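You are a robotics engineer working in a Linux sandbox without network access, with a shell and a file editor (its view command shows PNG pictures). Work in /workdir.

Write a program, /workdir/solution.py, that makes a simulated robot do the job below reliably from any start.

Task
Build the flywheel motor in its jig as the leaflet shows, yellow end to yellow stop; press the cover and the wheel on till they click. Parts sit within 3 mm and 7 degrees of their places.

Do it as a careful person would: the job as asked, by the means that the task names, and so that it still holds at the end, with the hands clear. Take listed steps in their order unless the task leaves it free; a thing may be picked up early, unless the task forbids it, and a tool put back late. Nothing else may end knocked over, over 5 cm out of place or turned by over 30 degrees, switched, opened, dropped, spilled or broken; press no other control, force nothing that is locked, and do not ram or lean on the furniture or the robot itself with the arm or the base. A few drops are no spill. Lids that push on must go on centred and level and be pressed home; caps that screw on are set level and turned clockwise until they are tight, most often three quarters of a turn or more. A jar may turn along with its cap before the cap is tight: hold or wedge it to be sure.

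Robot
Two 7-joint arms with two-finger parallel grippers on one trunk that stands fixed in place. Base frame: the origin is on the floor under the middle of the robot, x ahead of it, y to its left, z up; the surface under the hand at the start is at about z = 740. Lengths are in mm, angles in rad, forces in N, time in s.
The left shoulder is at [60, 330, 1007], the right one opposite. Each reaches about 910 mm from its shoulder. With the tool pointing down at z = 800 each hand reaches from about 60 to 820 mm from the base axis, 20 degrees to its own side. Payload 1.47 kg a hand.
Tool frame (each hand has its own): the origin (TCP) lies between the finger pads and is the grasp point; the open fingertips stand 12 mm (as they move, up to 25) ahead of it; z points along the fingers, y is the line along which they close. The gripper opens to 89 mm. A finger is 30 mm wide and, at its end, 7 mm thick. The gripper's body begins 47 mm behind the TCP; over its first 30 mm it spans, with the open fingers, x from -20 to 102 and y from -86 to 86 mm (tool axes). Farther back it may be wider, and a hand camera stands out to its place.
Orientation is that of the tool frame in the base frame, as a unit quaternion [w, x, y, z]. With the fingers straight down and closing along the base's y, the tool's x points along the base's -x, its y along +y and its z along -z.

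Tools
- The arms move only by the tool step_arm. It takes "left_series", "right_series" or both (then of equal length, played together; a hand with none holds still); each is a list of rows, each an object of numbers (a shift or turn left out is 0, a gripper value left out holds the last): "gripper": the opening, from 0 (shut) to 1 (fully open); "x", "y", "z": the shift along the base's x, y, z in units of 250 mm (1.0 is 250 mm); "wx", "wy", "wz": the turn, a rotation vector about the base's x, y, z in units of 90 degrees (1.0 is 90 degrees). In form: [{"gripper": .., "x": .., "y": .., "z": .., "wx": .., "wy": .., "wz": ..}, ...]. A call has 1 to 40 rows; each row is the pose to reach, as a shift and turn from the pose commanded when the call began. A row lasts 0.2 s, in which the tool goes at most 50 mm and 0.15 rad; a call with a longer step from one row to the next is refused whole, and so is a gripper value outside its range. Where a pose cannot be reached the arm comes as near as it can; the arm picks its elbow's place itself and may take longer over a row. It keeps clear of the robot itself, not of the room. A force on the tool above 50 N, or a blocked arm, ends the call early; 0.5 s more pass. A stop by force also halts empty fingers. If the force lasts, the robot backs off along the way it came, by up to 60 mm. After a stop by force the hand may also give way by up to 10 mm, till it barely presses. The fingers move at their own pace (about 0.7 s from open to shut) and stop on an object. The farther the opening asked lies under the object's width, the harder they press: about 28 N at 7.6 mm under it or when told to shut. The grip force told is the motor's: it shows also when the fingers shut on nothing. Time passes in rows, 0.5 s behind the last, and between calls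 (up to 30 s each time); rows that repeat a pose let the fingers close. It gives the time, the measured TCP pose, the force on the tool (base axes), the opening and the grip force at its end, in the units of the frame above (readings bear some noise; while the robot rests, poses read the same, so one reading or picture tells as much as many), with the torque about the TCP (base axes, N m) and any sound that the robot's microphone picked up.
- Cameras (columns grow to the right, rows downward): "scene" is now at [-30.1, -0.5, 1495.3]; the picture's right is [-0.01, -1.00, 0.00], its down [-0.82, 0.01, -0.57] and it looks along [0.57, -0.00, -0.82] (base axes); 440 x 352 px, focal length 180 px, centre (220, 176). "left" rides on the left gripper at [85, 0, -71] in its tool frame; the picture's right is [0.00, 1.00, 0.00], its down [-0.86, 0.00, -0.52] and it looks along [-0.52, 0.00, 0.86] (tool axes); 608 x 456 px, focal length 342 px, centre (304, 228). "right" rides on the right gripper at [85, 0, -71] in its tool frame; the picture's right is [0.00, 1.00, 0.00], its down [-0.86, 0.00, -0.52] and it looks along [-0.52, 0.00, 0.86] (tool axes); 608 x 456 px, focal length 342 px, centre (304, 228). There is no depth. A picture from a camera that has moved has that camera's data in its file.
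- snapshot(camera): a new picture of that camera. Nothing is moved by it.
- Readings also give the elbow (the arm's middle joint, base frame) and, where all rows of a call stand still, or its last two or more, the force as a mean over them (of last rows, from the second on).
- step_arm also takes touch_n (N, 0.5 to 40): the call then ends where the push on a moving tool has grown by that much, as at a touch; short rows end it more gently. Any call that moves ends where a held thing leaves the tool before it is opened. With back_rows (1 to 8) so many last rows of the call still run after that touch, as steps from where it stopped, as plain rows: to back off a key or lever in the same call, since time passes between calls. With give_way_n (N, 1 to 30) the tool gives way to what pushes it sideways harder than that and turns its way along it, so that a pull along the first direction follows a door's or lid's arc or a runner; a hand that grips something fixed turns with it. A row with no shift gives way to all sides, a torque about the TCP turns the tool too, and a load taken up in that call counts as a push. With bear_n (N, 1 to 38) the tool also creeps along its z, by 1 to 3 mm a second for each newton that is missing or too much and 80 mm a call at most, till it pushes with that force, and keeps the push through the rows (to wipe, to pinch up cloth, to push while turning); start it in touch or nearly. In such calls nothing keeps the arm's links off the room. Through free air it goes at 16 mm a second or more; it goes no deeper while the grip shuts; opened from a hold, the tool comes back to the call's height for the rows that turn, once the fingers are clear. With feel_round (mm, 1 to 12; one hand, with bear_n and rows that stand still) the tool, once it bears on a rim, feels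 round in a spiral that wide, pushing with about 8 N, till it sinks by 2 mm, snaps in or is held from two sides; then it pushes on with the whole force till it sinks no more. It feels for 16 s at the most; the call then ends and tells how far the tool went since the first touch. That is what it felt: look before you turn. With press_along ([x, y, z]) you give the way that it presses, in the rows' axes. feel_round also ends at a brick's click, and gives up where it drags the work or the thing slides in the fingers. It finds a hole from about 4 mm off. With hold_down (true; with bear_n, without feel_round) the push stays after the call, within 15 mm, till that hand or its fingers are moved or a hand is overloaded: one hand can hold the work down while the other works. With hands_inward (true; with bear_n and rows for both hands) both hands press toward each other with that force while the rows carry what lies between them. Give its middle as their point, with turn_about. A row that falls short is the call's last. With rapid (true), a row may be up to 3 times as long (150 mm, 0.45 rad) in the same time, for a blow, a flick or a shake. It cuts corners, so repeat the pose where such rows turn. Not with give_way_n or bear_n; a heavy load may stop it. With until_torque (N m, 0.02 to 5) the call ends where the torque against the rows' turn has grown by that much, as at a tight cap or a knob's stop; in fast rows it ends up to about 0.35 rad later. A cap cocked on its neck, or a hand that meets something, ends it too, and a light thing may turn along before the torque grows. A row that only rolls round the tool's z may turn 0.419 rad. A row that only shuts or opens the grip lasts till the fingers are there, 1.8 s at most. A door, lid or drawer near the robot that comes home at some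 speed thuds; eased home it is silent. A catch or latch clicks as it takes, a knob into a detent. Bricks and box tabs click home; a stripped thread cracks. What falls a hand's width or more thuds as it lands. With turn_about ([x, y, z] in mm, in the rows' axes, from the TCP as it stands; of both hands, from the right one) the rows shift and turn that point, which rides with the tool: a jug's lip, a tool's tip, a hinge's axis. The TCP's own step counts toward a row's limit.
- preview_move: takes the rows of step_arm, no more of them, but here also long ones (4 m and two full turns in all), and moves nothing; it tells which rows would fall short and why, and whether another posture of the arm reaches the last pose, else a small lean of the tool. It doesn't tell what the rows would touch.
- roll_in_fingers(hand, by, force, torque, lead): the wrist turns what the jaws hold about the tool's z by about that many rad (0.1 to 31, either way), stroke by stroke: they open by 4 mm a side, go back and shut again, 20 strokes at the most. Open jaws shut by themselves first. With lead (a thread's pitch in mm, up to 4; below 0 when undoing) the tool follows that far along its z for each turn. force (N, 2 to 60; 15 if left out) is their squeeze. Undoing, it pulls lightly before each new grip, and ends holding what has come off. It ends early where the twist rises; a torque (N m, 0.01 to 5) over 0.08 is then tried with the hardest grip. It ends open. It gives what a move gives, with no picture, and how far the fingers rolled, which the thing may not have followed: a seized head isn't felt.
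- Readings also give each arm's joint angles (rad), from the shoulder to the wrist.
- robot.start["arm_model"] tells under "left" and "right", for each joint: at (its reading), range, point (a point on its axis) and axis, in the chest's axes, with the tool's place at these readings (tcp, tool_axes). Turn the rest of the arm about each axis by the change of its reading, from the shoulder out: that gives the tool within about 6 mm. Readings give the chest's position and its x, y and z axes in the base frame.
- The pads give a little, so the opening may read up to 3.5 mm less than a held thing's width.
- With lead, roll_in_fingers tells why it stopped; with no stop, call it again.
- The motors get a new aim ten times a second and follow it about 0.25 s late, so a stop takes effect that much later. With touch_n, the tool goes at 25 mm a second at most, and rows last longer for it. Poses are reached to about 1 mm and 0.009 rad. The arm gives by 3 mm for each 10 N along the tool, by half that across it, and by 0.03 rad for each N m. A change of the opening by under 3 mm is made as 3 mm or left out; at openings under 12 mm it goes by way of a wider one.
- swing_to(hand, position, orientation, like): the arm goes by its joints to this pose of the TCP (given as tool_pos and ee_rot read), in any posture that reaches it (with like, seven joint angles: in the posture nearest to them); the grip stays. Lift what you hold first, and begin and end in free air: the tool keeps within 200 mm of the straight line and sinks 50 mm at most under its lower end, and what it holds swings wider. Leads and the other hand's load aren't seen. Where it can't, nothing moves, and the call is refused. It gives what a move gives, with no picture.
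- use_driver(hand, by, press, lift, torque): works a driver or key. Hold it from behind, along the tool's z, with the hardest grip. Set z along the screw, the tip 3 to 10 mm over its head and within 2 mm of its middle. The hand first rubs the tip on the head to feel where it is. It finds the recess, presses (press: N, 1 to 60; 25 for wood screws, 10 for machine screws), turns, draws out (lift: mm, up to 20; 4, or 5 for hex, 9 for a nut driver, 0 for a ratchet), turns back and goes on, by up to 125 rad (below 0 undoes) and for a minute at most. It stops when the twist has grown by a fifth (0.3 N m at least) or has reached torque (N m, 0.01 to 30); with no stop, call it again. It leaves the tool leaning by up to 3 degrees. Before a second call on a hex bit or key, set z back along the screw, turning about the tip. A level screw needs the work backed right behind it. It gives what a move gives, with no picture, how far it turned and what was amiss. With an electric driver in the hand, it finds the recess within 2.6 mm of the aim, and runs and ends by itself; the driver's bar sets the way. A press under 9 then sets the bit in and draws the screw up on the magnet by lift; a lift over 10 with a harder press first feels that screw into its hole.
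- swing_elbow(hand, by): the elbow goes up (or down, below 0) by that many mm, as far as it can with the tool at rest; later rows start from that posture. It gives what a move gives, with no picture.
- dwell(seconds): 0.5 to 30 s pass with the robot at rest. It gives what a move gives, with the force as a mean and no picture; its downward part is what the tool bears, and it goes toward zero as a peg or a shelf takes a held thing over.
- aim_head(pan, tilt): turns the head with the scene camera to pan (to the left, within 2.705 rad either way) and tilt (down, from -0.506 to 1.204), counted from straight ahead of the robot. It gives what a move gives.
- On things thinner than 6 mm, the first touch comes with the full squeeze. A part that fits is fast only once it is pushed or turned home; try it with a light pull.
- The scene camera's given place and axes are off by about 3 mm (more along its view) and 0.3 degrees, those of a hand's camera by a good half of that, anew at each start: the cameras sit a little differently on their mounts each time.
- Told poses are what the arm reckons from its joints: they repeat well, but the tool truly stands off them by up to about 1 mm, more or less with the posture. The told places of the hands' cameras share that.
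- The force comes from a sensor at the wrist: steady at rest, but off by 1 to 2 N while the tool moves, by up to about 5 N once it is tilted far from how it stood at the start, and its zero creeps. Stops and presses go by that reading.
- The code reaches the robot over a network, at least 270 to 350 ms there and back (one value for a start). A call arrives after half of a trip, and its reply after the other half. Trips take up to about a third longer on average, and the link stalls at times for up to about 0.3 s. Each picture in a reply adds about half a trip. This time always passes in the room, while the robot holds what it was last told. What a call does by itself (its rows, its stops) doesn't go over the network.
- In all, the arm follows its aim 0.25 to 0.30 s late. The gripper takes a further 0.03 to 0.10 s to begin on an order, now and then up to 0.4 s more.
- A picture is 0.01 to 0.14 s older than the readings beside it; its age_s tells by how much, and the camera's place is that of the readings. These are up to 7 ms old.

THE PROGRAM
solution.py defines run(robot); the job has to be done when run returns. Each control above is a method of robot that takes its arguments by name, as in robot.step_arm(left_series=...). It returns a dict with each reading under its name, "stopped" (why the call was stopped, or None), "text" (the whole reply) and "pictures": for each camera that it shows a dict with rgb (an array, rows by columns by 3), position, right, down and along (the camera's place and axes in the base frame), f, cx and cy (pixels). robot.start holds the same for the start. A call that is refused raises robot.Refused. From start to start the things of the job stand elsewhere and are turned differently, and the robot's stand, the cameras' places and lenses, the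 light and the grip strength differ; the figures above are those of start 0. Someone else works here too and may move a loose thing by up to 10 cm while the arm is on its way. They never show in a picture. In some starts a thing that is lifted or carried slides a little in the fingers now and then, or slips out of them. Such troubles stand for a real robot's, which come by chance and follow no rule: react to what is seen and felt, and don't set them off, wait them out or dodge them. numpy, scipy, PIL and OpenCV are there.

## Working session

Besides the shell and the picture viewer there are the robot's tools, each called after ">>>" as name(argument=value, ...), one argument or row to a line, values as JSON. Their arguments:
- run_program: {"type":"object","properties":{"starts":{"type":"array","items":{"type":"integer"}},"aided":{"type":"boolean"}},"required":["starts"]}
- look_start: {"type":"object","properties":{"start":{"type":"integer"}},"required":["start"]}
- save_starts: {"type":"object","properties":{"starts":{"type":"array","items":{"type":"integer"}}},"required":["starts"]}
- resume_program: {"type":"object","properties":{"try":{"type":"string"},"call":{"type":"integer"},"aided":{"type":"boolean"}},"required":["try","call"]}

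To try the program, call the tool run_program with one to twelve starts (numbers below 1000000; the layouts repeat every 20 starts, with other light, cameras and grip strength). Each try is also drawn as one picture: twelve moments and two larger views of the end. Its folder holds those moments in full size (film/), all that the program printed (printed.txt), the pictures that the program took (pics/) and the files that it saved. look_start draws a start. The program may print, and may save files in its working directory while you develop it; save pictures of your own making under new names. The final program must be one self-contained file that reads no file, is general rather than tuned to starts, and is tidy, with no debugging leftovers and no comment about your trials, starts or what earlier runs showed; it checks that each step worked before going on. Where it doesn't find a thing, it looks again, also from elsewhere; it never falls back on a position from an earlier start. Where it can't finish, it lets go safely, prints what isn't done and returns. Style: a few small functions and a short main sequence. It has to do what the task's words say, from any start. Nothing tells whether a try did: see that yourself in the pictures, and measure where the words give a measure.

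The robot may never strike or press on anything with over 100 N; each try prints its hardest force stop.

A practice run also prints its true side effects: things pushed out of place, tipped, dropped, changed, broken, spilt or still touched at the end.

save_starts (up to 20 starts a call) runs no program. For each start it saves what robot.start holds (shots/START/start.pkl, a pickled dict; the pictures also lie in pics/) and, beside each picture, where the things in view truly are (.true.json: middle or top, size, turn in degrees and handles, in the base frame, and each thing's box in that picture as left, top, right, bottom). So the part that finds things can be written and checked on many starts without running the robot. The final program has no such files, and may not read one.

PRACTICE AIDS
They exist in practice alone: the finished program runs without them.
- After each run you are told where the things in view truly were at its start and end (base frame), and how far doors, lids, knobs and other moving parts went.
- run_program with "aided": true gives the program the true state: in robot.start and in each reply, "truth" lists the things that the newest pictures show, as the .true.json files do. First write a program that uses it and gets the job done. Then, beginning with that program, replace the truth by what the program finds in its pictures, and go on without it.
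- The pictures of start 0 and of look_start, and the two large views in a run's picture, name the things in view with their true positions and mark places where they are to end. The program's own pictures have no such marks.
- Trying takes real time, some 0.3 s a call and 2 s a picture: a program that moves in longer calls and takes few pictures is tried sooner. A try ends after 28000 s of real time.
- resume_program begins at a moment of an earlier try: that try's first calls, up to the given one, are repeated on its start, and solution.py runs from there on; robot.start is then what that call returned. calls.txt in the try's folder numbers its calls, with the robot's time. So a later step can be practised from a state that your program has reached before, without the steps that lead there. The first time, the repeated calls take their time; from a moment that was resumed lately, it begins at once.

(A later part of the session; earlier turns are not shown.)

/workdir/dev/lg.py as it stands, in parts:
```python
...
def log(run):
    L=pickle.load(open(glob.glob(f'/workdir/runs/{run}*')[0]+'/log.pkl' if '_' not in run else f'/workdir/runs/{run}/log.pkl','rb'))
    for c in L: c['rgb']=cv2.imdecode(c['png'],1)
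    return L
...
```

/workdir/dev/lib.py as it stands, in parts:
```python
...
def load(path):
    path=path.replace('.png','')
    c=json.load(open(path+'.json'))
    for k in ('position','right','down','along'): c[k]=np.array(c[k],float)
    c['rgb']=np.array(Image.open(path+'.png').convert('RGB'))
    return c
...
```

```bash
cd /workdir; cat dev/p.sh; dev/p.sh 019_start3 | cut -c1-220 | head -150
```

```text
#!/bin/bash
f=/workdir/runs/$1/dbg.txt; [ -f $f ] || f=/workdir/runs/$1/printed.txt
grep -v -E "camera_mount|match warm" $f | sed -E "s/; the commanded pose is now the measured one//; s/stopped in row ([0-9]+) \((left|right) hand\):/r\1/; s/\{'touch_n': ([0-9]+)\}/t\1/; s/ +/ /g; s/<mount//; s/ el \[[^]]*\]//; s/'(left|right) joints allow[^']*'//" | if [ "$2" = q ]; then cat; else sed -E 's/ q [-0-9.,]+//'; fi
 1 l :level<park to [ 429. 172.9 1004.9] yaw 0.0 err [-0.1 0.1 0. ] F [0.0, 0.0, 0.2] op 88.8 
 3 l :park to [ 420 300 1180] yaw 45.0 err [-0.3 0.4 -0.7] F [0.5, -0.2, 0.1] op 88.8 
 4 PARK left [ 419.6 299.9 1179.8] 45.0 [ 0.5 -0.3 -0.3 1.7 -0.1 1.7 -2.2] None
 5 r :level<park to [ 625.6 -224.9 986.7] yaw 0.1 err [0. 0.1 0. ] F [-0.2, 0.0, 0.0] op 88.8 
 8 r :park to [ 420 -300 1180] yaw -45.0 err [0. 0.3 0.1] F [0.2, -0.4, 0.1] op 88.8 
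 11 PARK right [ 420.1 -299.6 1179.2] -45.1 [ 1.1 -0.5 -0.7 1.7 -0.3 1.8 -2. ] None
 match wood [588. 6. 740. 90.] 0.62
 match green [ 549.02 -196.27 740. 0. ] 0.75
 19 l case:travel<survey to [588. -6. 850.] yaw 90.0 err [0.9 0. 1.1] F [0.0, 0.2, -0.1] op 88.8 
 look 0 case:survey
 match wood [599.14 9.43 740. 90. ] 0.78
 fit_boxes jig [599.26 9.94 740. 90.02] 0.0 1.0
 fit_boxes jig [599.26 9.94 740. 270.02] 0.0 1.0
 21 l case:travel<survey to [599.3 -2.1 850. ] yaw 90.0 err [-0.1 -0. 0.7] F [0.5, -0.1, 0.2] op 88.8 
 look 1 case:survey
 match wood [599.26 8.51 740. 90. ] 0.81
 fit_boxes jig [599.21 8.58 740. 90.1 ] 0.0 0.98
 fit_boxes jig [599.21 8.58 740. 270.1 ] 0.0 0.98
 24 l case:travel<search to [ 618. 156. 1000.] yaw 90.0 err [ 0. -0.6 0.3] F [0.2, 0.5, 0.0] op 88.8 
 look 2 case:search
 27 l case:travel<search to [ 518. 156. 1000.] yaw 90.0 err [ 0.6 -0.2 0. ] F [0.4, 0.3, 0.2] op 88.8 
 look 3 case:search
 match dark [536. 304.86 740. 155. ] 0.73
 31 l case:travel<hover to [536. 304.9 850. ] yaw 155.0 err [ 0.1 -0.7 0.2] F [0.3, -0.2, -0.1] op 88.8 
 33 l case:travel<hover to [536. 304.9 800. ] yaw 155.0 err [ 0.5 -0.7 0.3] F [0.3, 0.1, -0.2] op 88.8 
 look 4 case:hover
 match dark [538.5 305.73 740. 155. ] 0.8
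 fit_boxes case [540.17 304.07 740. 155.57] 0.0 0.55
 fit_boxes case [540.17 304.06 740. 155.57] 0.0 0.56
 36 l case:pick to [540.2 304.1 800. ] yaw 155.6 err [ 0.7 -0.9 0.5] F [0.0, 0.3, -0.1] op 70.8 
 39 l case:level<pick to [540.2 304.1 763.8] yaw 155.6 err [ 0.8 -0.1 1. ] F [0.4, -0.2, 0.0] op 70.8 t5 
 41 l case:grip<pick to [540.2 304.1 763.8] yaw 155.6 err [ 0.9 -0.2 0.9] F [0.0, -0.2, 2.7] op 54.0 
 look 5 case:in_hand<pick
 in_hand case [ 0.78 0. -24.8 0. ]
 44 l case:level<carry<insert to [540.2 304.1 804.8] yaw 155.6 err [0.3 0. 0.2] F [0.1, -0.3, -0.4] op 54.0 
 48 l case:carry<insert to [599.2 9.4 804.8] yaw 270.1 err [ 0.2 0.2 -0.6] F [0.4, 0.0, -0.4] op 54.0 
 look 6 case:in_hand<insert
 in_hand case [ 0.78 0. -24.8 0. ]
 54 l case:level<lower<insert to [599.2 9.4 771.8] yaw 270.1 err [0.8 0.6 3.1] F [0.1, 0.7, -0.1] op 54.0 t4 STOP r22 touch 
 insert case True
 56 l case:grip to [599.2 9.4 774.9] yaw 270.1 err [ 0.9 -0.4 0. ] F [0.1, -0.2, -0.2] op 64.0 
 57 l :level<park to [599.2 9.4 850. ] yaw 270.1 err [ 0.2 -0.1 0.3] F [-0.1, 0.1, 0.1] op 64.0 
 64 l :park to [ 420 300 1180] yaw 45.0 err [ 0.4 0.1 -0.1] F [0.3, 0.0, -0.2] op 88.8 
 66 PARK left [ 420.2 300.3 1179.6] 45.0 [ 0.5 -0.3 -0.3 1.8 -0.1 1.7 -2.2] None
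 70 r flywheel:travel<survey to [599.2 20.6 850. ] yaw -89.9 err [-0.1 -0.6 1. ] F [0.0, 0.1, -0.1] op 88.8 
 look 7 flywheel:survey
 match wood [600.35 10. 740. 90. ] 0.75
 fit_boxes jig [600.65 10.82 740. 89.97] 0.0 0.82
 fit_boxes jig [600.65 10.82 740. 269.97] 0.0 0.82
 73 r flywheel:travel<search to [ 599. -146.3 1000. ] yaw -90.0 err [-0.2 0.1 0.2] F [0.0, 0.3, 0.1] op 88.8 
 look 8 flywheel:search
 75 r flywheel:travel<search to [ 499. -146.3 1000. ] yaw -90.0 err [-0.6 0.5 0.1] F [0.0, 0.1, 0.0] op 88.8 
 look 9 flywheel:search
 match brass [ 607.02 -159.27 744. 0. ] 0.84
 78 r flywheel:travel<hover to [ 607. -159.3 850. ] yaw -90.0 err [ 0.7 -0.7 0.5] F [0.5, 0.0, 0.0] op 88.8 
 79 r flywheel:travel<hover to [ 607. -159.3 800. ] yaw -90.0 err [-0. -0.4 0.4] F [0.1, 0.0, -0.2] op 88.8 
 look 10 flywheel:hover
 match brass [ 607.1 -160.1 744. 0. ] 0.88
 match shade [ 606.94 -160.6 744. 0. ] 1.17
 82 r flywheel:pick to [ 606.9 -160.6 800. ] yaw -90.0 err [0.2 0.5 0.2] F [0.0, 0.2, -0.2] op 27.5 
 84 r flywheel:level<pick to [ 606.9 -160.6 775.7] yaw -90.0 err [0.3 0.3 0.1] F [0.0, 0.1, 0.2] op 27.5 t5 
 86 r flywheel:grip<pick to [ 606.9 -160.6 775.7] yaw -90.0 err [-0.1 0.5 -0.1] F [-0.2, 0.3, 0.2] op 10.5 
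 look 11 flywheel:in_hand<pick
 match shade [ 606.68 -159.78 743.8 0. ] 0.83
 in_hand flywheel [ -0.32 -0.12 -31.8 0. ]
 88 r flywheel:level<carry<insert to [ 606.9 -160.6 820.8] yaw -90.0 err [-0. 0.8 0. ] F [0.2, 0.2, -0.8] op 10.5 
 91 r flywheel:carry<insert to [600.8 44.3 820.8] yaw -90.0 err [-0.2 -0.6 -0.4] F [0.2, 0.0, -0.6] op 10.5 
 look 12 flywheel:in_hand<insert
 match shade [600.5 45.88 788.6 0. ] 0.99
 in_hand flywheel [ -2.18 -0.1 -31.8 0. ]
 92 r flywheel:carry<insert to [600.8 42.4 820.8] yaw -90.0 err [-0.2 0.6 -0.1] F [-0.2, 0.2, -0.4] op 10.5 
 99 r flywheel:level<lower<insert to [600.8 42.4 782.4] yaw -90.0 err [-0.1 0.5 5.2] F [0.1, 0.2, 0.3] op 10.5 t4 STOP r26 touch 
 104 FEEL at [599.3 41.9 787.6] [0.7, 1.1, 0.5] 10.5 r3 it sank and bears again, or is held from two sides; the com ['the right tool went since the first touch: [-1.9, -1.1, 0.0]']
 insert flywheel False
 106 r flywheel:level<carry to [599.3 41.9 820.8] yaw -90.2 err [0. 0.1 0.5] F [0.0, 0.0, -1.0] op 10.5 
 108 r flywheel:carry to [ 607.1 -160.9 820.8] yaw -90.0 err [-0.6 -0.3 -0.1] F [-0.4, 0.1, -1.2] op 10.5 
 112 r flywheel:level<lower to [ 607.1 -160.9 772.8] yaw -90.0 err [ 0. 0.6 32.8] F [0.1, 0.3, 0.0] op 10.5 t4 STOP r13 touch 
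 113 r flywheel:grip to [ 607.1 -160.9 805.6] yaw -90.0 err [0. 0.6 0. ] F [-0.2, 0.2, -0.1] op 24.5 
 114 r flywheel:level<travel<survey to [ 607.1 -160.9 850. ] yaw -90.0 err [-0.7 0.3 -0.2] F [-0.2, 0.4, 0.1] op 24.5 
 116 r flywheel:travel<survey to [600.7 22.8 850. ] yaw -90.0 err [-0.3 -0.2 0. ] F [0.3, 0.3, 0.1] op 88.8 
 look 13 flywheel:survey
 match wood [601.51 9.39 740. 90. ] 0.75
 fit_boxes jig [600.89 10.33 740. 90.06] 0.0 0.82
 fit_boxes jig [600.89 10.33 740. 270.06] 0.0 0.82
 119 r flywheel:travel<search to [ 599. -146.3 1000. ] yaw -90.0 err [-0.8 0.1 -0.1] F [0.0, 0.3, 0.0] op 88.8 
 look 14 flywheel:search
 121 r flywheel:travel<search to [ 499. -146.3 1000. ] yaw -90.0 err [-0.4 0.1 -0.3] F [0.1, 0.2, -0.2] op 88.8 
 look 15 flywheel:search
 match brass [ 609.02 -162.27 744. 0. ] 0.79
 124 r flywheel:travel<hover to [ 609. -162.3 850. ] yaw -90.0 err [ 0.6 -0. 0.2] F [0.3, 0.3, -0.1] op 88.8 
 125 r flywheel:travel<hover to [ 609. -162.3 800. ] yaw -90.0 err [-0. -0.3 -0.4] F [-0.1, 0.4, -0.1] op 88.8 
 look 16 flywheel:hover
 match brass [ 606.95 -165.93 744. 0. ] 0.86
 match shade [ 606.48 -166.82 744. 0. ] 0.51
 127 r flywheel:pick to [ 606.5 -166.8 800. ] yaw -90.0 err [ 0. 0.2 -0.4] F [0.1, 0.3, -0.2] op 27.5 
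 130 r flywheel:level<pick to [ 606.5 -166.8 775.7] yaw -90.0 err [0.6 0.5 9.2] F [-0.2, 0.3, 0.9] op 27.5 t5 STOP r8 touch 
 131 r flywheel:level<travel<survey to [ 606.5 -166.8 850. ] yaw -90.0 err [-0.2 0.1 -0.4] F [0.1, 0.0, 0.0] op 27.5 
 133 r flywheel:travel<survey to [600.9 22.3 850. ] yaw -89.9 err [-0.3 -0.5 -0.3] F [0.1, 0.1, -0.1] op 88.5 
 look 17 flywheel:survey
 match wood [600.89 9.33 740. 90. ] 0.75
 fit_boxes jig [600.8 10.09 740. 89.96] 0.0 0.85
 fit_boxes jig [600.8 10.09 740. 269.96] 0.0 0.85
 136 r flywheel:travel<search to [ 599. -146.3 1000. ] yaw -90.0 err [ 0.2 -0.6 0.6] F [-0.1, 0.1, -0.2] op 88.5 
 look 18 flywheel:search
 139 r flywheel:travel<search to [ 499. -146.3 1000. ] yaw -90.0 err [-0.1 -0.4 -0.2] F [0.3, 0.4, 0.0] op 88.5 
 look 19 flywheel:search
 match brass [ 609.02 -162.27 744. 0. ] 0.79
 142 r flywheel:travel<hover to [ 609. -162.3 850. ] yaw -90.0 err [-0.2 -0.2 0.9] F [0.0, 0.2, -0.3] op 88.5 
 143 r flywheel:travel<hover to [ 609. -162.3 800. ] yaw -90.0 err [ 0.2 -0.8 0.4] F [0.1, 0.0, 0.1] op 88.5 
 look 20 flywheel:hover
 match brass [ 607.44 -165.69 744. 0. ] 0.87
 match shade [ 607.17 -166.39 744. 0. ] 0.58
 146 r flywheel:pick to [ 607.2 -166.4 800. ] yaw -90.0 err [-0.4 -0.9 -0.5] F [0.1, 0.0, 0.0] op 28.5 
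 149 r flywheel:level<pick to [ 607.2 -166.4 775.7] yaw -90.0 err [ 0.7 -0. 8.9] F [-0.3, 0.1, 0.7] op 28.5 t5 STOP r9 touch 
 150 r flywheel:level<travel<survey to [ 607.2 -166.4 850. ] yaw -90.0 err [ 0. -0.3 -1. ] F [0.0, 0.0, -0.4] op 28.5 
 152 r flywheel:travel<survey to [600.8 22.1 850. ] yaw -90.0 err [ 0.4 -0.9 -0.5] F [0.3, 0.1, -0.1] op 88.8 
 look 21 flywheel:survey
 match wood [601.8 7.09 740. 90. ] 0.73
 fit_boxes jig [601.08 8.66 740. 90.01] 0.0 0.71
 fit_boxes jig [601.08 8.66 740. 270.01] 0.0 0.71
 155 r flywheel:travel<search to [ 599. -146.3 1000. ] yaw -90.0 err [-0.4 0.1 0.1] F [-0.1, 0.4, -0.4] op 88.8 
 look 22 flywheel:search
 157 r flywheel:travel<search to [ 499. -146.3 1000. ] yaw -90.0 err [-0.7 -0.4 -0.8] F [0.2, 0.3, -0.2] op 88.8 
 look 23 flywheel:search
 match brass [ 609.02 -161.27 744. 0. ] 0.81
 160 r flywheel:travel<hover to [ 609. -161.3 850. ] yaw -90.0 err [-0.1 0.2 0.6] F [0.0, 0.2, -0.2] op 88.8 
 162 r flywheel:travel<hover to [ 609. -161.3 800. ] yaw -90.0 err [0.5 0.4 1.1] F [0.1, 0.2, 0.0] op 88.8 
 look 24 flywheel:hover
 match brass [ 609.09 -164.41 744. 0. ] 0.86
 match shade [ 608.86 -165.62 744. 0. ] 0.52
 165 r flywheel:pick to [ 608.9 -165.6 800. ] yaw -90.0 err [-0.6 0.2 0.2] F [0.2, 0.4, -0.2] op 27.5 
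 168 r flywheel:level<pick to [ 608.9 -165.6 775.7] yaw -90.0 err [0.5 0.2 9.1] F [-0.2, 0.0, 0.6] op 27.5 t5 STOP r8 touch 
 169 r flywheel:level<travel<survey to [ 608.9 -165.6 850. ] yaw -90.0 err [-0.3 -0.6 0.5] F [0.2, 0.3, -0.1] op 27.5 
 171 r flywheel:travel<survey to [601.1 20.7 850. ] yaw -90.0 err [-0.5 -1. 0.1] F [0.2, 0.2, -0.4] op 88.8 
 look 25 flywheel:survey
 match wood [600.58 8.16 740. 90. ] 0.75
 fit_boxes jig [600.81 9.88 740. 89.97] 0.0 0.77
 fit_boxes jig [600.81 9.88 740. 269.97] 0.0 0.77
 174 r flywheel:travel<search to [ 599. -146.3 1000. ] yaw -90.0 err [-1. -0. -0.2] F [0.3, 0.3, -0.4] op 88.8 
 look 26 flywheel:search
 176 r flywheel:travel<search to [ 499. -146.3 1000. ] yaw -90.0 err [-0.5 -0.5 -0.3] F [0.0, 0.3, -0.4] op 88.8 
 look 27 flywheel:search
 match brass [ 611.02 -160.27 744. 0. ] 0.78
 178 r flywheel:travel<hover to [ 611. -160.3 850. ] yaw -90.0 err [ 0.4 -0.2 -0.1] F [0.0, 0.1, -0.1] op 88.8 
 180 r flywheel:travel<hover to [ 611. -160.3 800. ] yaw -90.0 err [-0.3 -0.6 0.3] F [0.4, 0.3, -0.2] op 88.8 
 look 28 flywheel:hover
 match brass [ 609.02 -164.77 744. 0. ] 0.88
 match shade [ 608.63 -165.28 744. 0. ] 0.62
 182 r flywheel:pick to [ 608.6 -165.3 800. ] yaw -90.0 err [-0.4 -0.5 -0.7] F [0.2, 0.5, -0.2] op 27.5 
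 184 r flywheel:level<pick to [ 608.6 -165.3 775.7] yaw -90.0 err [ 0.8 -0.6 8.9] F [-0.3, 0.1, 0.8] op 27.5 t5 STOP r9 touch 
```

View /workdir/runs/019_start3/film.png

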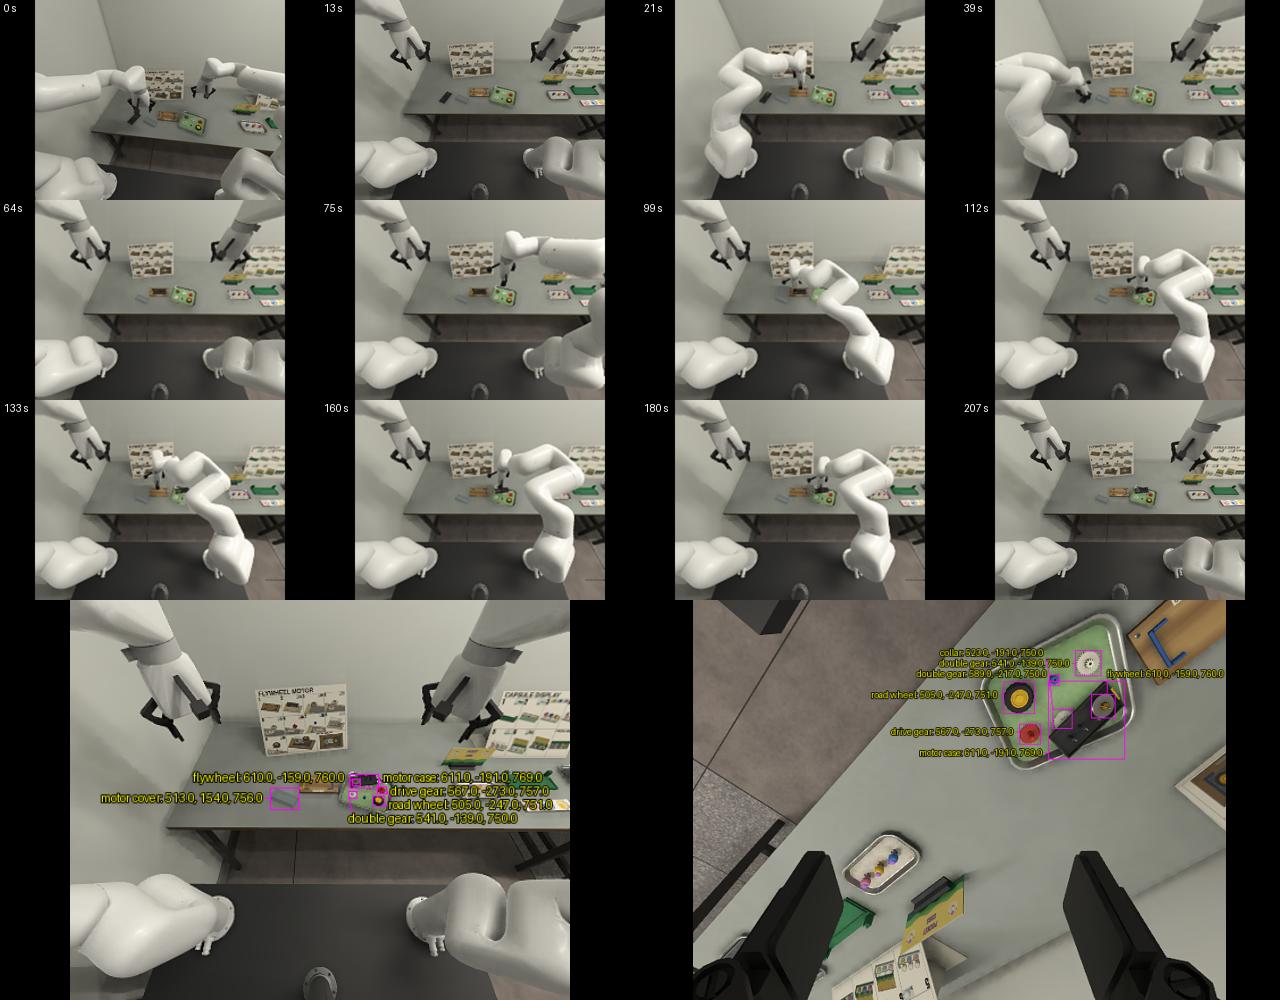

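```bash
cd /workdir; dev/p.sh 019_start112 | cut -c1-200 | grep -E "in_hand|insert|FEEL|lower|press|STOP" | grep -v look | head -120
```

```text
 in_hand case [ 0.02 -0. -23.8 0. ]
 43 l case:level<carry<insert to [706.1 220.5 803.8] yaw 67.2 err [-0. -0.2 0. ] F [-0.1, -0.1, -0.4] op 54.0 
 50 l case:carry<insert to [599.9 10. 803.8] yaw 270.0 err [-0.1 0.1 0.2] F [-0.2, -0.2, -0.4] op 54.0 
 in_hand case [ 0.02 -0. -23.8 0. ]
 55 l case:level<lower<insert to [599.9 10. 770.8] yaw 270.0 err [0.3 0.4 6.2] F [-0.3, 0.3, -0.3] op 54.0 t4 STOP r21 touch 
 73 FEEL at [600.4 10.2 774. ] [-3.9, 1.5, 8.7] 54.5 ['the left tool went since the first touch: [0.1, -0.1, 0.0]']
 insert case True
 in_hand flywheel [ -0.01 -0.04 -31.5 0. ]
 110 r flywheel:level<carry<insert to [ 650.2 -160.1 820.5] yaw -90.2 err [ 0.2 -0.7 -3.9] F [0.0, -0.3, 0.2] op 0.0 STOP r5 the held thing left the tool 
 insert flywheel False
 in_hand flywheel [ -0.88 -0.06 -31.2 0. ]
 131 r flywheel:level<carry<insert to [ 650.6 -160.5 820.2] yaw -90.0 err [ 0.2 -0.2 0.6] F [0.1, -0.1, -0.7] op 10.1 
 134 r flywheel:carry<insert to [601. 42.2 820.2] yaw -90.1 err [ 0.3 -0.6 -0.8] F [0.4, -0.7, -0.9] op 10.1 
 in_hand flywheel [ -0.88 -0.06 -31.2 0. ]
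 141 r flywheel:level<lower<insert to [601. 42.2 781.8] yaw -90.1 err [-0.2 0.1 3.6] F [-0.3, -0.1, 0.0] op 10.1 t4 STOP r26 touch 
 insert flywheel True
 in_hand first gear [ -0.53 0.05 -30.4 0. ]
 169 r first gear:carry<insert<moun to [602.9 20.9 819.4] yaw -90.0 err [ 0.6 -0.4 0.2] F [0.0, -0.5, -0.3] op 10.8 
 in_hand first gear [ -0.45 0.02 -30.4 0. ]
 175 r first gear:level<lower<inser to [602.9 20.9 788.3] yaw -90.0 err [0.2 0.5 3.3] F [0.3, -0.1, 0.4] op 10.8 t4 STOP r21 touch 
 insert first gear True
 in_hand second gear [ -0.3 -0.05 -31.4 0. ]
 202 r second gear:carry<insert<mou to [598.5 -1.3 820.4] yaw -90.0 err [-0. 0.6 0. ] F [-0.1, -0.4, 0.1] op 10.8 
 in_hand second gear [ -0.23 0. -31.4 0. ]
 207 r second gear:level<lower<inse to [598.5 -1.3 794.6] yaw -90.0 err [0.2 0. 2.9] F [0.0, -0.3, 0.3] op 10.8 t4 STOP r18 touch 
 insert second gear True
 in_hand drive gear [ -0.44 0.05 -35.9 0. ]
 232 r drive gear:carry<insert<moun to [599.7 -23.6 824.9] yaw -90.0 err [-0.3 -0.4 0.8] F [0.3, -0.3, 0.4] op 7.9 
 in_hand drive gear [ -2.02 0.08 -35.9 0. ]
 234 r drive gear:carry<insert<moun to [599.7 -25.2 824.9] yaw -90.0 err [ 0.4 -0.1 0.1] F [0.2, 0.0, 0.0] op 7.9 
 237 r drive gear:level<lower<inser to [599.7 -25.2 803.7] yaw -90.0 err [ 0.3 -0.2 5.2] F [0.2, -0.2, 0.4] op 7.9 t4 STOP r13 touch 
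 243 FEEL at [598.4 -26.3 808.9] [0.7, 0.6, 0.7] 7.9 r3 it sank and bears again, or is held from two sides; the com ['the right tool went since the first touch: [-1.8, -1.0, 0.1]']
 insert drive gear False
 255 r drive gear:level<lower to [ 673. -278.7 776.9] yaw -90.0 err [ 0.5 -0.5 5.1] F [0.1, -0.2, 0.4] op 7.9 t4 STOP r32 touch 
 in_hand drive gear [ -0.31 -0.27 -36.1 0. ]
 281 r drive gear:carry<insert<moun to [601. -25.9 825.1] yaw -90.2 err [-0. -0.9 -0.5] F [0.0, -0.4, -0.2] op 7.9 
 in_hand drive gear [ -0.76 -0.1 -36.1 0. ]
 285 r drive gear:level<lower<inser to [601. -25.9 803.9] yaw -90.2 err [-0.3 0.1 3. ] F [-0.4, 0.4, 0.1] op 7.9 t4 STOP r15 touch 
 insert drive gear True
 in_hand collar [ 0.14 -0.1 -29.5 0. ]
 308 r collar:level<carry<insert to [ 593.9 -229.6 833.5] yaw -90.0 err [-0.5 -0.2 0. ] F [-0.1, 0.1, 0.0] op 12.7 
 315 r collar:carry<insert to [599.8 -23.4 833.5] yaw -270.0 err [ 0.6 -0.2 0.2] F [0.2, -0.3, 0.1] op 12.7 
 in_hand collar [ 0.18 -0.03 -29.5 0. ]
 318 r collar:level<lower<insert to [599.8 -23.4 795.3] yaw -270.0 err [ 0.8 0.4 31.3] F [0.2, -0.1, 0.5] op 12.7 t4 STOP r9 touch 
 335 FEEL at [600.6 -23.9 826.1] [0.3, 0.1, 5.1] 12.7 ['the right tool went since the first touch: [0.2, -1.0, -0.5]']
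 insert collar False
 351 r collar:level<lower to [ 593.8 -229.1 770.5] yaw -90.3 err [ 0.3 -0.3 3.1] F [0.4, 0.0, 0.3] op 12.7 t4 STOP r40 touch 
 in_hand collar [ -0.58 -0.05 -29.1 0. ]
 375 r collar:level<carry<insert to [ 594.3 -229.7 833.1] yaw -90.0 err [-0.3 -1.3 -0.1] F [0.4, 0.0, -0.1] op 12.7 
 381 r collar:carry<insert to [600.4 -24.1 833.1] yaw -270.2 err [ 0.3 -0.9 -0.2] F [0.5, -0.1, -0.2] op 12.7 
 in_hand collar [ -0.59 0.05 -29.1 0. ]
 384 r collar:level<lower<insert to [600.4 -24.1 794.9] yaw -270.2 err [ 0.7 -0.6 31.4] F [0.1, -0.2, 0.5] op 12.7 t4 STOP r8 touch 
 401 FEEL at [601.3 -23.8 825.5] [0.0, 0.3, 3.8] 12.5 ['the right tool went since the first touch: [0.3, 0.7, -0.4]']
 insert collar False
 417 r collar:level<lower to [ 594.3 -230.2 770.1] yaw -90.0 err [ 0.8 -0.5 3. ] F [0.5, 0.0, 0.2] op 12.5 t4 STOP r40 touch 
 in_hand collar [ -1.07 -0.18 -29.1 0. ]
 442 r collar:level<carry<insert to [ 595.2 -230.6 833.1] yaw -90.0 err [ 0.4 -0.6 -0.3] F [0.2, -0.1, -0.3] op 12.5 
 448 r collar:carry<insert to [599.4 -22. 833.1] yaw -270.1 err [ 0.2 -0. 0.1] F [0.2, 0.1, 0.0] op 12.5 
 in_hand collar [ -1.01 -0.08 -29.1 0. ]
 451 r collar:level<lower<insert to [599.4 -22. 794.9] yaw -270.1 err [ 0.3 0.2 31.2] F [0.4, 0.1, 0.6] op 12.5 t4 STOP r8 touch 
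 468 FEEL at [600.3 -21. 825.3] [0.0, -0.8, 4.8] 12.5 ['the right tool went since the first touch: [-0.2, 0.5, -0.6]']
 insert collar False
 484 r collar:level<lower to [ 595.4 -231.7 770.1] yaw -90.0 err [ 0.8 -0. 3. ] F [0.4, -0.1, 0.5] op 12.5 t4 STOP r40 touch 
 in_hand collar [ 0.28 0.02 -29.5 0. ]
 509 r collar:level<carry<insert to [ 596.1 -230.8 833.5] yaw -90.0 err [-0.6 0.2 0.6] F [0.3, -0.1, -0.2] op 12.5 
 515 r collar:carry<insert to [600.2 -22.9 833.5] yaw -270.1 err [0.3 0.3 0.4] F [0.4, 0.1, -0.1] op 12.5 
 in_hand collar [ 0.38 0.08 -29.5 0. ]
 518 r collar:level<lower<insert to [600.2 -22.9 795.3] yaw -270.1 err [-0.1 0.3 31.1] F [0.2, -0.1, 0.4] op 12.5 t4 STOP r9 touch 
 535 FEEL at [600.2 -23.7 826.5] [0.1, 0.9, 4.6] 12.5 ['the right tool went since the first touch: [-0.1, -0.9, 0.2]']
 insert collar False
 552 r collar:level<lower to [ 596.1 -230.5 770.5] yaw -90.0 err [0. 0.2 2.9] F [0.5, 0.2, 0.5] op 12.5 t4 STOP r40 touch 
 in_hand collar [ 0.26 -0.1 -28.9 0. ]
 574 r collar:level<carry<insert to [ 596.8 -230.5 832.9] yaw -90.0 err [-0.2 0.9 -0.4] F [0.3, 0.2, -0.1] op 12.0 
 580 r collar:carry<insert to [600. -24.5 832.9] yaw -270.1 err [ 0.2 0.4 -0.5] F [0.2, 0.1, -0.1] op 12.0 
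 in_hand collar [ 0.26 -0. -28.9 0. ]
 583 r collar:level<lower<insert to [600. -24.5 794.7] yaw -270.1 err [ 0.6 0.4 31.2] F [0.1, 0.1, 0.7] op 12.0 t4 STOP r8 touch 
 601 FEEL at [601. -23.3 825.4] [0.2, 0.0, 4.5] 12.0 ['the right tool went since the first touch: [0.0, 0.6, -0.5]']
 insert collar False
 618 r collar:level<lower to [ 596.8 -230.2 769.9] yaw -90.0 err [0.6 0.7 3.1] F [0.5, 0.3, 0.7] op 12.0 t4 STOP r40 touch 
 in_hand collar [ 0.66 -0.02 -30. 0. ]
 643 r collar:level<carry<insert to [ 597.6 -230.3 834. ] yaw -90.0 err [-0.1 0.3 0. ] F [0.2, 0.3, 0.1] op 12.0 
 649 r collar:carry<insert to [599.9 -24.1 834. ] yaw -270.0 err [0.1 0.4 0.5] F [0.3, -0.3, -0.1] op 12.0 
 in_hand collar [ 4.66 -0.03 -30. 0. ]
 650 r collar:carry<insert to [599.9 -28.1 834. ] yaw -270.0 err [-0.3 0.1 0.3] F [0.2, 0.1, 0.0] op 12.0 
 654 r collar:level<lower<insert to [599.9 -28.1 795.8] yaw -270.0 err [ 0.7 0.8 27.2] F [0.3, 0.1, 0.9] op 12.0 t4 STOP r11 touch 
 671 FEEL at [600. -27.7 822.2] [0.7, 0.2, 4.6] 12.0 ['the right tool went since the first touch: [-0.4, -0.4, -0.4]']
 insert collar False
 687 r collar:level<lower to [ 597.6 -229.6 771. ] yaw -90.0 err [-0.2 0. 0.1] F [0.1, 0.1, 0.3] op 12.0 t4 
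```

```bash
cd /workdir; dev/p.sh 019_start1 | cut -c1-220 | grep -E "in_hand|insert|FEEL|lower|press|STOP|fit_boxes jig" | grep -v look | head -120; grep -n "match warm" runs/019_start1/dbg.txt | tail -12
```

```text
 fit_boxes jig [549.81 -41.08 740. 89.99] 0.0 1.0
 fit_boxes jig [549.81 -41.07 740. 269.99] 0.0 1.0
 fit_boxes jig [549.61 -40.96 740. 90.04] 0.0 0.99
 fit_boxes jig [549.61 -40.96 740. 270.04] 0.0 0.99
 in_hand case [ 0.13 -0. -24.1 0. ]
 39 l case:level<carry<insert to [573.4 142.5 804.1] yaw 102.9 err [-0.3 -0. 0.2] F [0.3, 0.1, -0.2] op 53.9 
 45 l case:carry<insert to [549.6 -40.8 804.1] yaw 270.0 err [0.3 0.1 1.1] F [-0.2, 0.2, -0.5] op 53.9 
 in_hand case [ 0.13 -0. -24.1 0. ]
 51 l case:level<lower<insert to [549.6 -40.8 771.1] yaw 270.0 err [0.3 0.7 3. ] F [0.2, 0.6, 0.1] op 53.9 t4 STOP r22 touch 
 insert case True
 fit_boxes jig [550.9 -41.31 740. 89.79] 0.0 0.97
 fit_boxes jig [550.9 -41.31 740. 269.79] 0.0 0.97
 in_hand flywheel [ 0.13 0.08 -32. 0. ]
 84 r flywheel:level<carry<insert to [ 583.8 -246.4 821. ] yaw -90.0 err [ 0. -0.3 0. ] F [-0.2, 0.0, -0.5] op 10.8 
 87 r flywheel:carry<insert to [550.9 -7.4 821. ] yaw -90.2 err [-0.2 -0.4 -0.2] F [-0.2, -0.6, -0.5] op 10.8 
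 in_hand flywheel [ 0.19 0.06 -32. 0. ]
 94 r flywheel:level<lower<insert to [550.9 -7.4 782.6] yaw -90.2 err [-0.3 0.1 3.2] F [-0.2, -0.3, 0.3] op 10.8 t4 STOP r26 touch 
 insert flywheel True
 fit_boxes jig [549.87 -39.41 740. 90.01] 0.0 0.96
 fit_boxes jig [549.87 -39.41 740. 270.01] 0.0 0.96
 in_hand first gear [ 0.25 0.32 -30.6 0. ]
 120 r first gear:carry<insert<moun to [552.7 -28. 819.6] yaw -90.0 err [ 0.1 -0.5 -0.2] F [-0.6, -0.3, -0.1] op 10.8 
 in_hand first gear [ 0.25 0.27 -30.6 0. ]
 126 r first gear:level<lower<inser to [552.7 -28. 788.5] yaw -90.0 err [-0.1 -0.3 3.2] F [0.0, -0.1, 0.3] op 10.8 t4 STOP r21 touch 
 insert first gear True
 fit_boxes jig [549.98 -39.7 740. 89.99] 0.0 0.95
 fit_boxes jig [549.98 -39.7 740. 269.99] 0.0 0.95
 in_hand second gear [ -0.52 0.08 -30.3 0. ]
 151 r second gear:carry<insert<mou to [548.7 -51.5 819.3] yaw -90.0 err [ 0.3 -0.3 -0.6] F [-0.5, -0.4, -0.6] op 10.8 
 in_hand second gear [ -0.5 0.14 -30.3 0. ]
 156 r second gear:level<lower<inse to [548.7 -51.5 793.5] yaw -90.0 err [-0.1 0. 2.7] F [-0.2, -0.1, 0.3] op 10.3 t4 STOP r18 touch 
 insert second gear True
 fit_boxes jig [549.8 -39.59 740. 89.93] 0.0 0.96
 fit_boxes jig [549.8 -39.59 740. 269.93] 0.0 0.96
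 in_hand drive gear [ -0.65 -0.1 -35.6 0. ]
 183 r drive gear:carry<insert<moun to [549.8 -74.1 824.6] yaw -90.1 err [0.4 0.2 0.5] F [0.3, -0.4, -0.1] op 7.9 
 in_hand drive gear [ -1.04 0.01 -35.6 0. ]
 188 r drive gear:level<lower<inser to [549.8 -74.1 803.4] yaw -90.1 err [ 0.2 -0.4 3.4] F [0.1, -0.7, 0.7] op 7.9 t4 STOP r15 touch 
 insert drive gear True
 fit_boxes jig [549.8 -39.75 740. 89.92] 0.0 0.96
 fit_boxes jig [549.71 -39.59 740. 89.95] 0.0 0.96
 fit_boxes jig [549.71 -39.59 740. 269.95] 0.0 0.96
 in_hand collar [ 1.06 0.1 -28.9 0. ]
 211 r collar:level<carry<insert to [ 510.4 -297.2 832.9] yaw -90.0 err [ 0.1 -0.2 -0.5] F [-0.3, -0.1, 0.5] op 12.8 
 215 r collar:carry<insert to [549.6 -4.7 832.9] yaw -90.1 err [ 0.3 -0.3 -0.9] F [-0.5, -0.6, -0.1] op 12.8 
 in_hand collar [ 1.03 0.09 -28.9 0. ]
 221 r collar:level<lower<insert to [549.6 -4.7 794.7] yaw -90.1 err [ 0.8 -0.4 3.3] F [-0.5, -0.1, 0.7] op 12.8 t4 STOP r26 touch 
 insert collar True
 fit_boxes jig [549.97 -40.91 740. 90. ] 0.0 0.99
 fit_boxes jig [549.97 -40.91 740. 270. ] 0.0 0.99
 in_hand cover [ 0.42 0. -35.7 -180. ]
 254 l cover:level<carry<insert to [540.7 278.4 839.7] yaw 187.8 err [ 0.2 0.7 -0.5] F [0.2, 0.1, -0.5] op 47.3 
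 257 l cover:carry<insert to [550. -41.3 839.7] yaw 90.0 err [0.1 0.2 0.1] F [0.6, 0.3, -0.2] op 47.3 
 in_hand cover [ 0.42 0. -35.7 -180. ]
 266 l cover:level<lower<insert to [550. -41.3 787. ] yaw 90.0 err [0.5 0. 3. ] F [0.2, 0.1, 0.5] op 47.3 t4 STOP r36 touch 
 insert cover True
 269 l cover:level<press to [550. -41.3 835.9] yaw 90.0 err [-0.1 0.5 0.2] F [0.2, 0.0, -0.3] op 57.2 
 271 l cover:press to [550. -40.9 835.9] yaw 90.0 err [-0.1 0. -0.1] F [0.3, 0.1, -0.3] op 0.0 
 272 l cover:level<press to [550. -40.9 816.9] yaw 90.0 err [ 0.6 0.3 -0.1] F [0.2, 0.1, 0.0] op 0.0 
 277 l cover:level<press to [550. -40.9 782.9] yaw 90.0 err [ 0.6 -0.4 27.9] F [-0.4, 0.6, 2.4] op 0.0 t22 STOP r21 touch 
 282 l cover:level<press to [550. -40.9 782.9] yaw 90.0 err [ 0.6 0. 26.5] F [-0.8, 0.6, 3.1] op 0.0 t32 STOP r21 touch ['heard: snap']
 284 l cover:level<press to [550. -40.9 835.9] yaw 90.0 err [ 0.3 0. -0.7] F [0.2, 0.0, 0.0] op 0.0 
 press cover True
 fit_boxes jig [550.33 -40.42 740. 89.87] 0.0 0.96
 fit_boxes jig [550.33 -40.42 740. 89.87] 0.0 0.96
 in_hand wheel [ -0.5 0.39 -26.3 0. ]
 311 r wheel:level<carry<insert to [ 506.9 -356.8 830.3] yaw -90.0 err [0.2 0.3 0.1] F [-0.9, -0.1, 0.1] op 46.4 
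 317 r wheel:carry<insert to [550.8 -6. 830.3] yaw -270.1 err [-0.5 -0.2 0. ] F [-0.4, -0.5, 0.4] op 46.4 
 in_hand wheel [ -1.49 0.11 -26.3 0. ]
 319 r wheel:carry<insert to [550.5 -5. 830.3] yaw -270.1 err [-0.3 0. -0.1] F [-0.7, -0.3, 0.2] op 46.4 
 322 r wheel:level<lower<insert to [550.5 -5. 811.5] yaw -270.1 err [-0.3 -0.2 -0.2] F [-0.8, 0.0, 0.4] op 46.4 t4 
 insert wheel True
 326 r wheel:level<press to [550.5 -5. 852.8] yaw -270.1 err [-0. -0.5 0.6] F [-0.7, -0.4, 0.0] op 55.7 
 327 r wheel:press to [550.4 -6.5 852.8] yaw -270.1 err [ 0.2 -0.3 0.4] F [-0.7, -0.3, 0.4] op 0.0 
 328 r wheel:level<press to [550.4 -6.5 833.8] yaw -270.1 err [ 0.1 -0.6 0.5] F [-0.7, -0.1, 0.5] op 0.0 
 333 r wheel:level<press to [550.4 -6.5 799.8] yaw -270.1 err [ 0.4 0.1 24.5] F [-0.9, -1.2, 1.5] op 0.0 t22 STOP r23 touch 
 338 r wheel:level<press to [550.4 -6.5 799.8] yaw -270.1 err [ 0.4 0.3 24.5] F [-1.2, -1.1, 2.2] op 0.0 t32 STOP r20 touch 
 344 r wheel:level<press to [550.4 -6.5 799.8] yaw -270.1 err [ 0.2 0.6 24.4] F [-2.1, -1.0, 4.2] op 0.0 t39 STOP r24 touch 
 345 r wheel:level<press to [550.4 -6.5 852.8] yaw -270.1 err [-0.3 -0.4 -1.2] F [-0.5, -0.1, 0.2] op 0.0 
 press wheel False
166:      match warm [ 549.72 -101.09  740.      0.  ] -0.05
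167:      match warm [549.87  25.91 740.     0.  ] 0.15
198:      match warm [ 551.21 -103.04  740.      0.  ] 0.14
199:      match warm [549.89  25.75 740.     0.  ] 0.14
204:      match warm [ 551.09 -102.78  740.      0.  ] 0.14
205:      match warm [549.77  25.91 740.     0.  ] 0.19
239:      match warm [ 549.97 -102.41  740.      0.  ] -0.06
240:      match warm [549.98  24.59 740.     0.  ] 0.24
252:      match warm [575.05 282.97 740.     0.  ] 0.06
253:      match warm [507.35 274.42 740.     0.  ] 0.0
281:      match warm [ 550.85 -102.5   740.      0.  ] 0.41
282:      match warm [550.48  25.08 740.     0.  ] 0.1
```

```bash
cd /workdir; cat dev/lg.py; cat > dev/held.py <<'E'
import pickle, sys, numpy as np
from scipy.spatial.transform import Rotation as R
np.set_printoptions(precision=1, suppress=True, linewidth=200)
names={'first gear':'double gear','second gear':'double gear','case':'motor case','cover':'motor cover','wheel':'road wheel'}
for run in sys.argv[1:]:
    L=pickle.load(open(f'/workdir/runs/{run}/log.pkl','rb'))
    for i,e in enumerate(L):
        if 'in_hand' not in e['tag'] or not e['truth']: continue
        part=e['tag'].split(':')[0]; n=names.get(part,part)
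        c=[t for t in e['truth'] if t['name']==n] if isinstance(e['truth'],list) else None
        if not c: print(run,i,e['tag'],'none'); continue
        t=min(c,key=lambda t:np.linalg.norm(np.array(t['middle'])-e['tool']))
        rel=R.from_euler('z',-e['yaw'],degrees=True).apply(np.array(t['middle'])-e['tool'])
        print(run,i,e['tag'],rel,{k:v for k,v in t.items() if k not in('name','middle','box')})
E
python3 dev/held.py 019_start3 019_start112 019_start1 019_start6 | cut -c1-200
```

```text
import sys; sys.path.insert(0,'/workdir/src')
from lib import *
import main as S, glob
np.set_printoptions(precision=2,suppress=True,linewidth=200)
def log(run):
    L=pickle.load(open(glob.glob(f'/workdir/runs/{run}*')[0]+'/log.pkl' if '_' not in run else f'/workdir/runs/{run}/log.pkl','rb'))
    for c in L: c['rgb']=cv2.imdecode(c['png'],1)
    return L
def view(c): return S.View(c,c['place'],c['axes'],c['table'])
def label(c,i,g=0.7):
    im=gamma(c['rgb'],g).copy(); cv2.putText(im,f"{i} {c['tag'][:34]}",(5,20),0,0.7,(255,0,0),2); return im
if __name__=='__main__':
    L=log(sys.argv[1]); idx=[int(a) for a in sys.argv[2:]] or range(len(L))
    if len(idx)>9: save(cv2.resize(montage([label(L[i],i) for i in idx],6),None,fx=0.5,fy=0.5,interpolation=cv2.INTER_AREA),'a')
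    else: save(cv2.resize(montage([label(L[i],i) for i in idx],3),None,fx=0.75,fy=0.75,interpolation=cv2.INTER_AREA),'a')Traceback (most recent call last):
  File "/workdir/dev/held.py", line 12, in <module>
    t=min(c,key=lambda t:np.linalg.norm(np.array(t['middle'])-e['tool']))
  File "/workdir/dev/held.py", line 12, in <lambda>
    t=min(c,key=lambda t:np.linalg.norm(np.array(t['middle'])-e['tool']))
                                                 ~^^^^^^^^^^
KeyError: 'middle'
```

```bash
cd /workdir; python3 -c "
import pickle
L=pickle.load(open('runs/019_start3/log.pkl','rb'))
for t in L[12]['truth']: print(t)
"; cat dev/data.py; cat src/lib.py dev/lib.py 2>/dev/null | head -60
```

```text
{'name': 'motor case', 'centre': [600.0, 9.0, 765.0], 'size': [120.0, 54.0, 31.0], 'yaw': -90.0, 'tilt': 0, 'foot_top_z': [750.0, 781.0]}
{'name': 'flywheel', 'centre': [600.0, 45.0, 794.0], 'size': [37.0, 37.0, 15.0], 'yaw': -111.0, 'tilt': 0, 'foot_top_z': [787.0, 802.0]}
{'name': 'double gear', 'centre': [589.0, -217.0, 750.0], 'size': [33.0, 33.0, 13.0], 'yaw': -69.0, 'tilt': 0, 'foot_top_z': [744.0, 757.0]}
{'name': 'double gear', 'centre': [541.0, -139.0, 750.0], 'size': [33.0, 33.0, 13.0], 'yaw': -29.0, 'tilt': 0, 'foot_top_z': [744.0, 757.0]}
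{'name': 'drive gear', 'centre': [567.0, -273.0, 757.0], 'size': [33.0, 33.0, 26.0], 'yaw': 11.0, 'tilt': 0, 'foot_top_z': [744.0, 770.0]}
{'name': 'motor cover', 'centre': [513.0, 154.0, 756.0], 'size': [113.0, 47.0, 32.0], 'yaw': 64.0, 'tilt': 0, 'foot_top_z': [740.0, 772.0]}
{'name': 'road wheel', 'centre': [505.0, -247.0, 751.0], 'size': [47.0, 47.0, 15.0], 'yaw': -109.0, 'tilt': 0, 'foot_top_z': [744.0, 759.0]}
{'name': 'gear tray', 'centre': [556.0, -206.0, 748.0], 'size': [220.0, 190.0, 16.0], 'yaw': -109.0, 'tilt': 0, 'foot_top_z': [740.0, 756.0]}
{'name': 'leaflet', 'centre': [908.0, 81.0, 873.0], 'size': [420.0, 193.0, 265.0], 'yaw': -81.0, 'tilt': 0, 'foot_top_z': [740.0, 1005.0]}
from lg import *
import os
def things(c):
    T=c['truth'] or []; return T['things'] if isinstance(T,dict) else T
RUNS=sorted(os.path.basename(p) for p in glob.glob('/workdir/runs/01[67]_*'))
NAMES={'case':'motor case','cover':'motor cover','flywheel':'flywheel','gear':'double gear','drive gear':'drive gear','collar':'collar','wheel':'road wheel'}
def prep(c):
    v=view(c); v.hide(S.FINGER_PIXELS); v.hide([608,0]+S.FINGER_PIXELS*[-1,1]); return v
def alltruth(L):
    T={}
    for c in L:
        for t in things(c): T.setdefault(t['name'],{})[tuple(t['centre'])]=t
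    return {k:list(v.values()) for k,v in T.items()}
def overlay(c,v,kind,pose,s=2,g=0.7,tint=None):
    im=c['rgb'] if tint is None else np.dstack([np.uint8(np.clip(128+np.nan_to_num(v.tint(tint[0]))*tint[1],0,255))]*3)
    im=gamma(cv2.resize(im,None,fx=s,fy=s,interpolation=cv2.INTER_CUBIC),g)
    for t,b in S.BOXES[kind]:
        h=cv2.convexHull(np.float32(v.project(S.placed(pose,b))))
        cv2.polylines(im,[np.round(((h+0.5)*s-0.5)*16).astype(np.int32)],True,(255,0,0),1,cv2.LINE_AA,4)
    return im
import json, numpy as np, cv2, pickle, glob
from PIL import Image
def load(path):
    path=path.replace('.png','')
    c=json.load(open(path+'.json'))
    for k in ('position','right','down','along'): c[k]=np.array(c[k],float)
    c['rgb']=np.array(Image.open(path+'.png').convert('RGB'))
    return c
def project(c,P):
    d=np.asarray(P,float)-c['position']
    z=d@c['along']
    return np.stack([c['cx']+c['f']*(d@c['right'])/z, c['cy']+c['f']*(d@c['down'])/z],-1)
def ray(c,uv):
    uv=np.asarray(uv,float)
    return c['along']+((uv[...,0:1]-c['cx'])*c['right']+(uv[...,1:2]-c['cy'])*c['down'])/c['f']
def onplane(c,uv,z):
    r=ray(c,uv); return c['position']+r*((z-c['position'][2])/r[...,2:3])
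def ortho(c,centre,yaw,z,half=(80,50),res=0.2,grid=10):
    u=np.arange(-half[0],half[0],res); v=np.arange(half[1],-half[1],-res)
    U,V=np.meshgrid(u,v); a=np.radians(yaw)
    P=np.stack([centre[0]+U*np.cos(a)-V*np.sin(a),centre[1]+U*np.sin(a)+V*np.cos(a),np.full_like(U,z)],-1)
    uv=(project(c,P)-0.5).astype(np.float32)
    im=cv2.remap(c['rgb'],uv[...,0],uv[...,1],cv2.INTER_CUBIC)
    if grid:
        for x in np.arange(-(half[0]//grid)*grid,half[0],grid):
            for y in np.arange(-(half[1]//grid)*grid,half[1],grid):
                cv2.drawMarker(im,(int(round((x+half[0])/res)),int(round((half[1]-y)/res))),(255,0,0) if x and y else (0,255,0),cv2.MARKER_CROSS,5,1)
    return im
def gamma(im,g=0.6): return (255*(im/255.)**g).astype(np.uint8)
def save(im,name): Image.fromarray(im).save('/workdir/view/'+name+'.png')
def montage(ims,cols):
    h=max(i.shape[0] for i in ims); w=max(i.shape[1] for i in ims)
    rows=(len(ims)+cols-1)//cols
    W=np.zeros((rows*h,cols*w,3),np.uint8)
    for k,i in enumerate(ims):
        if i.ndim==2: i=np.dstack([i]*3)
        W[(k//cols)*h:(k//cols)*h+i.shape[0],(k%cols)*w:(k%cols)*w+i.shape[1]]=i
    return W
def crop(c,box,s=4,g=1.0):
    im=c['rgb'][box[1]:box[3],box[0]:box[2]]
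    return gamma(cv2.resize(im,None,fx=s,fy=s,interpolation=cv2.INTER_CUBIC),g)
```

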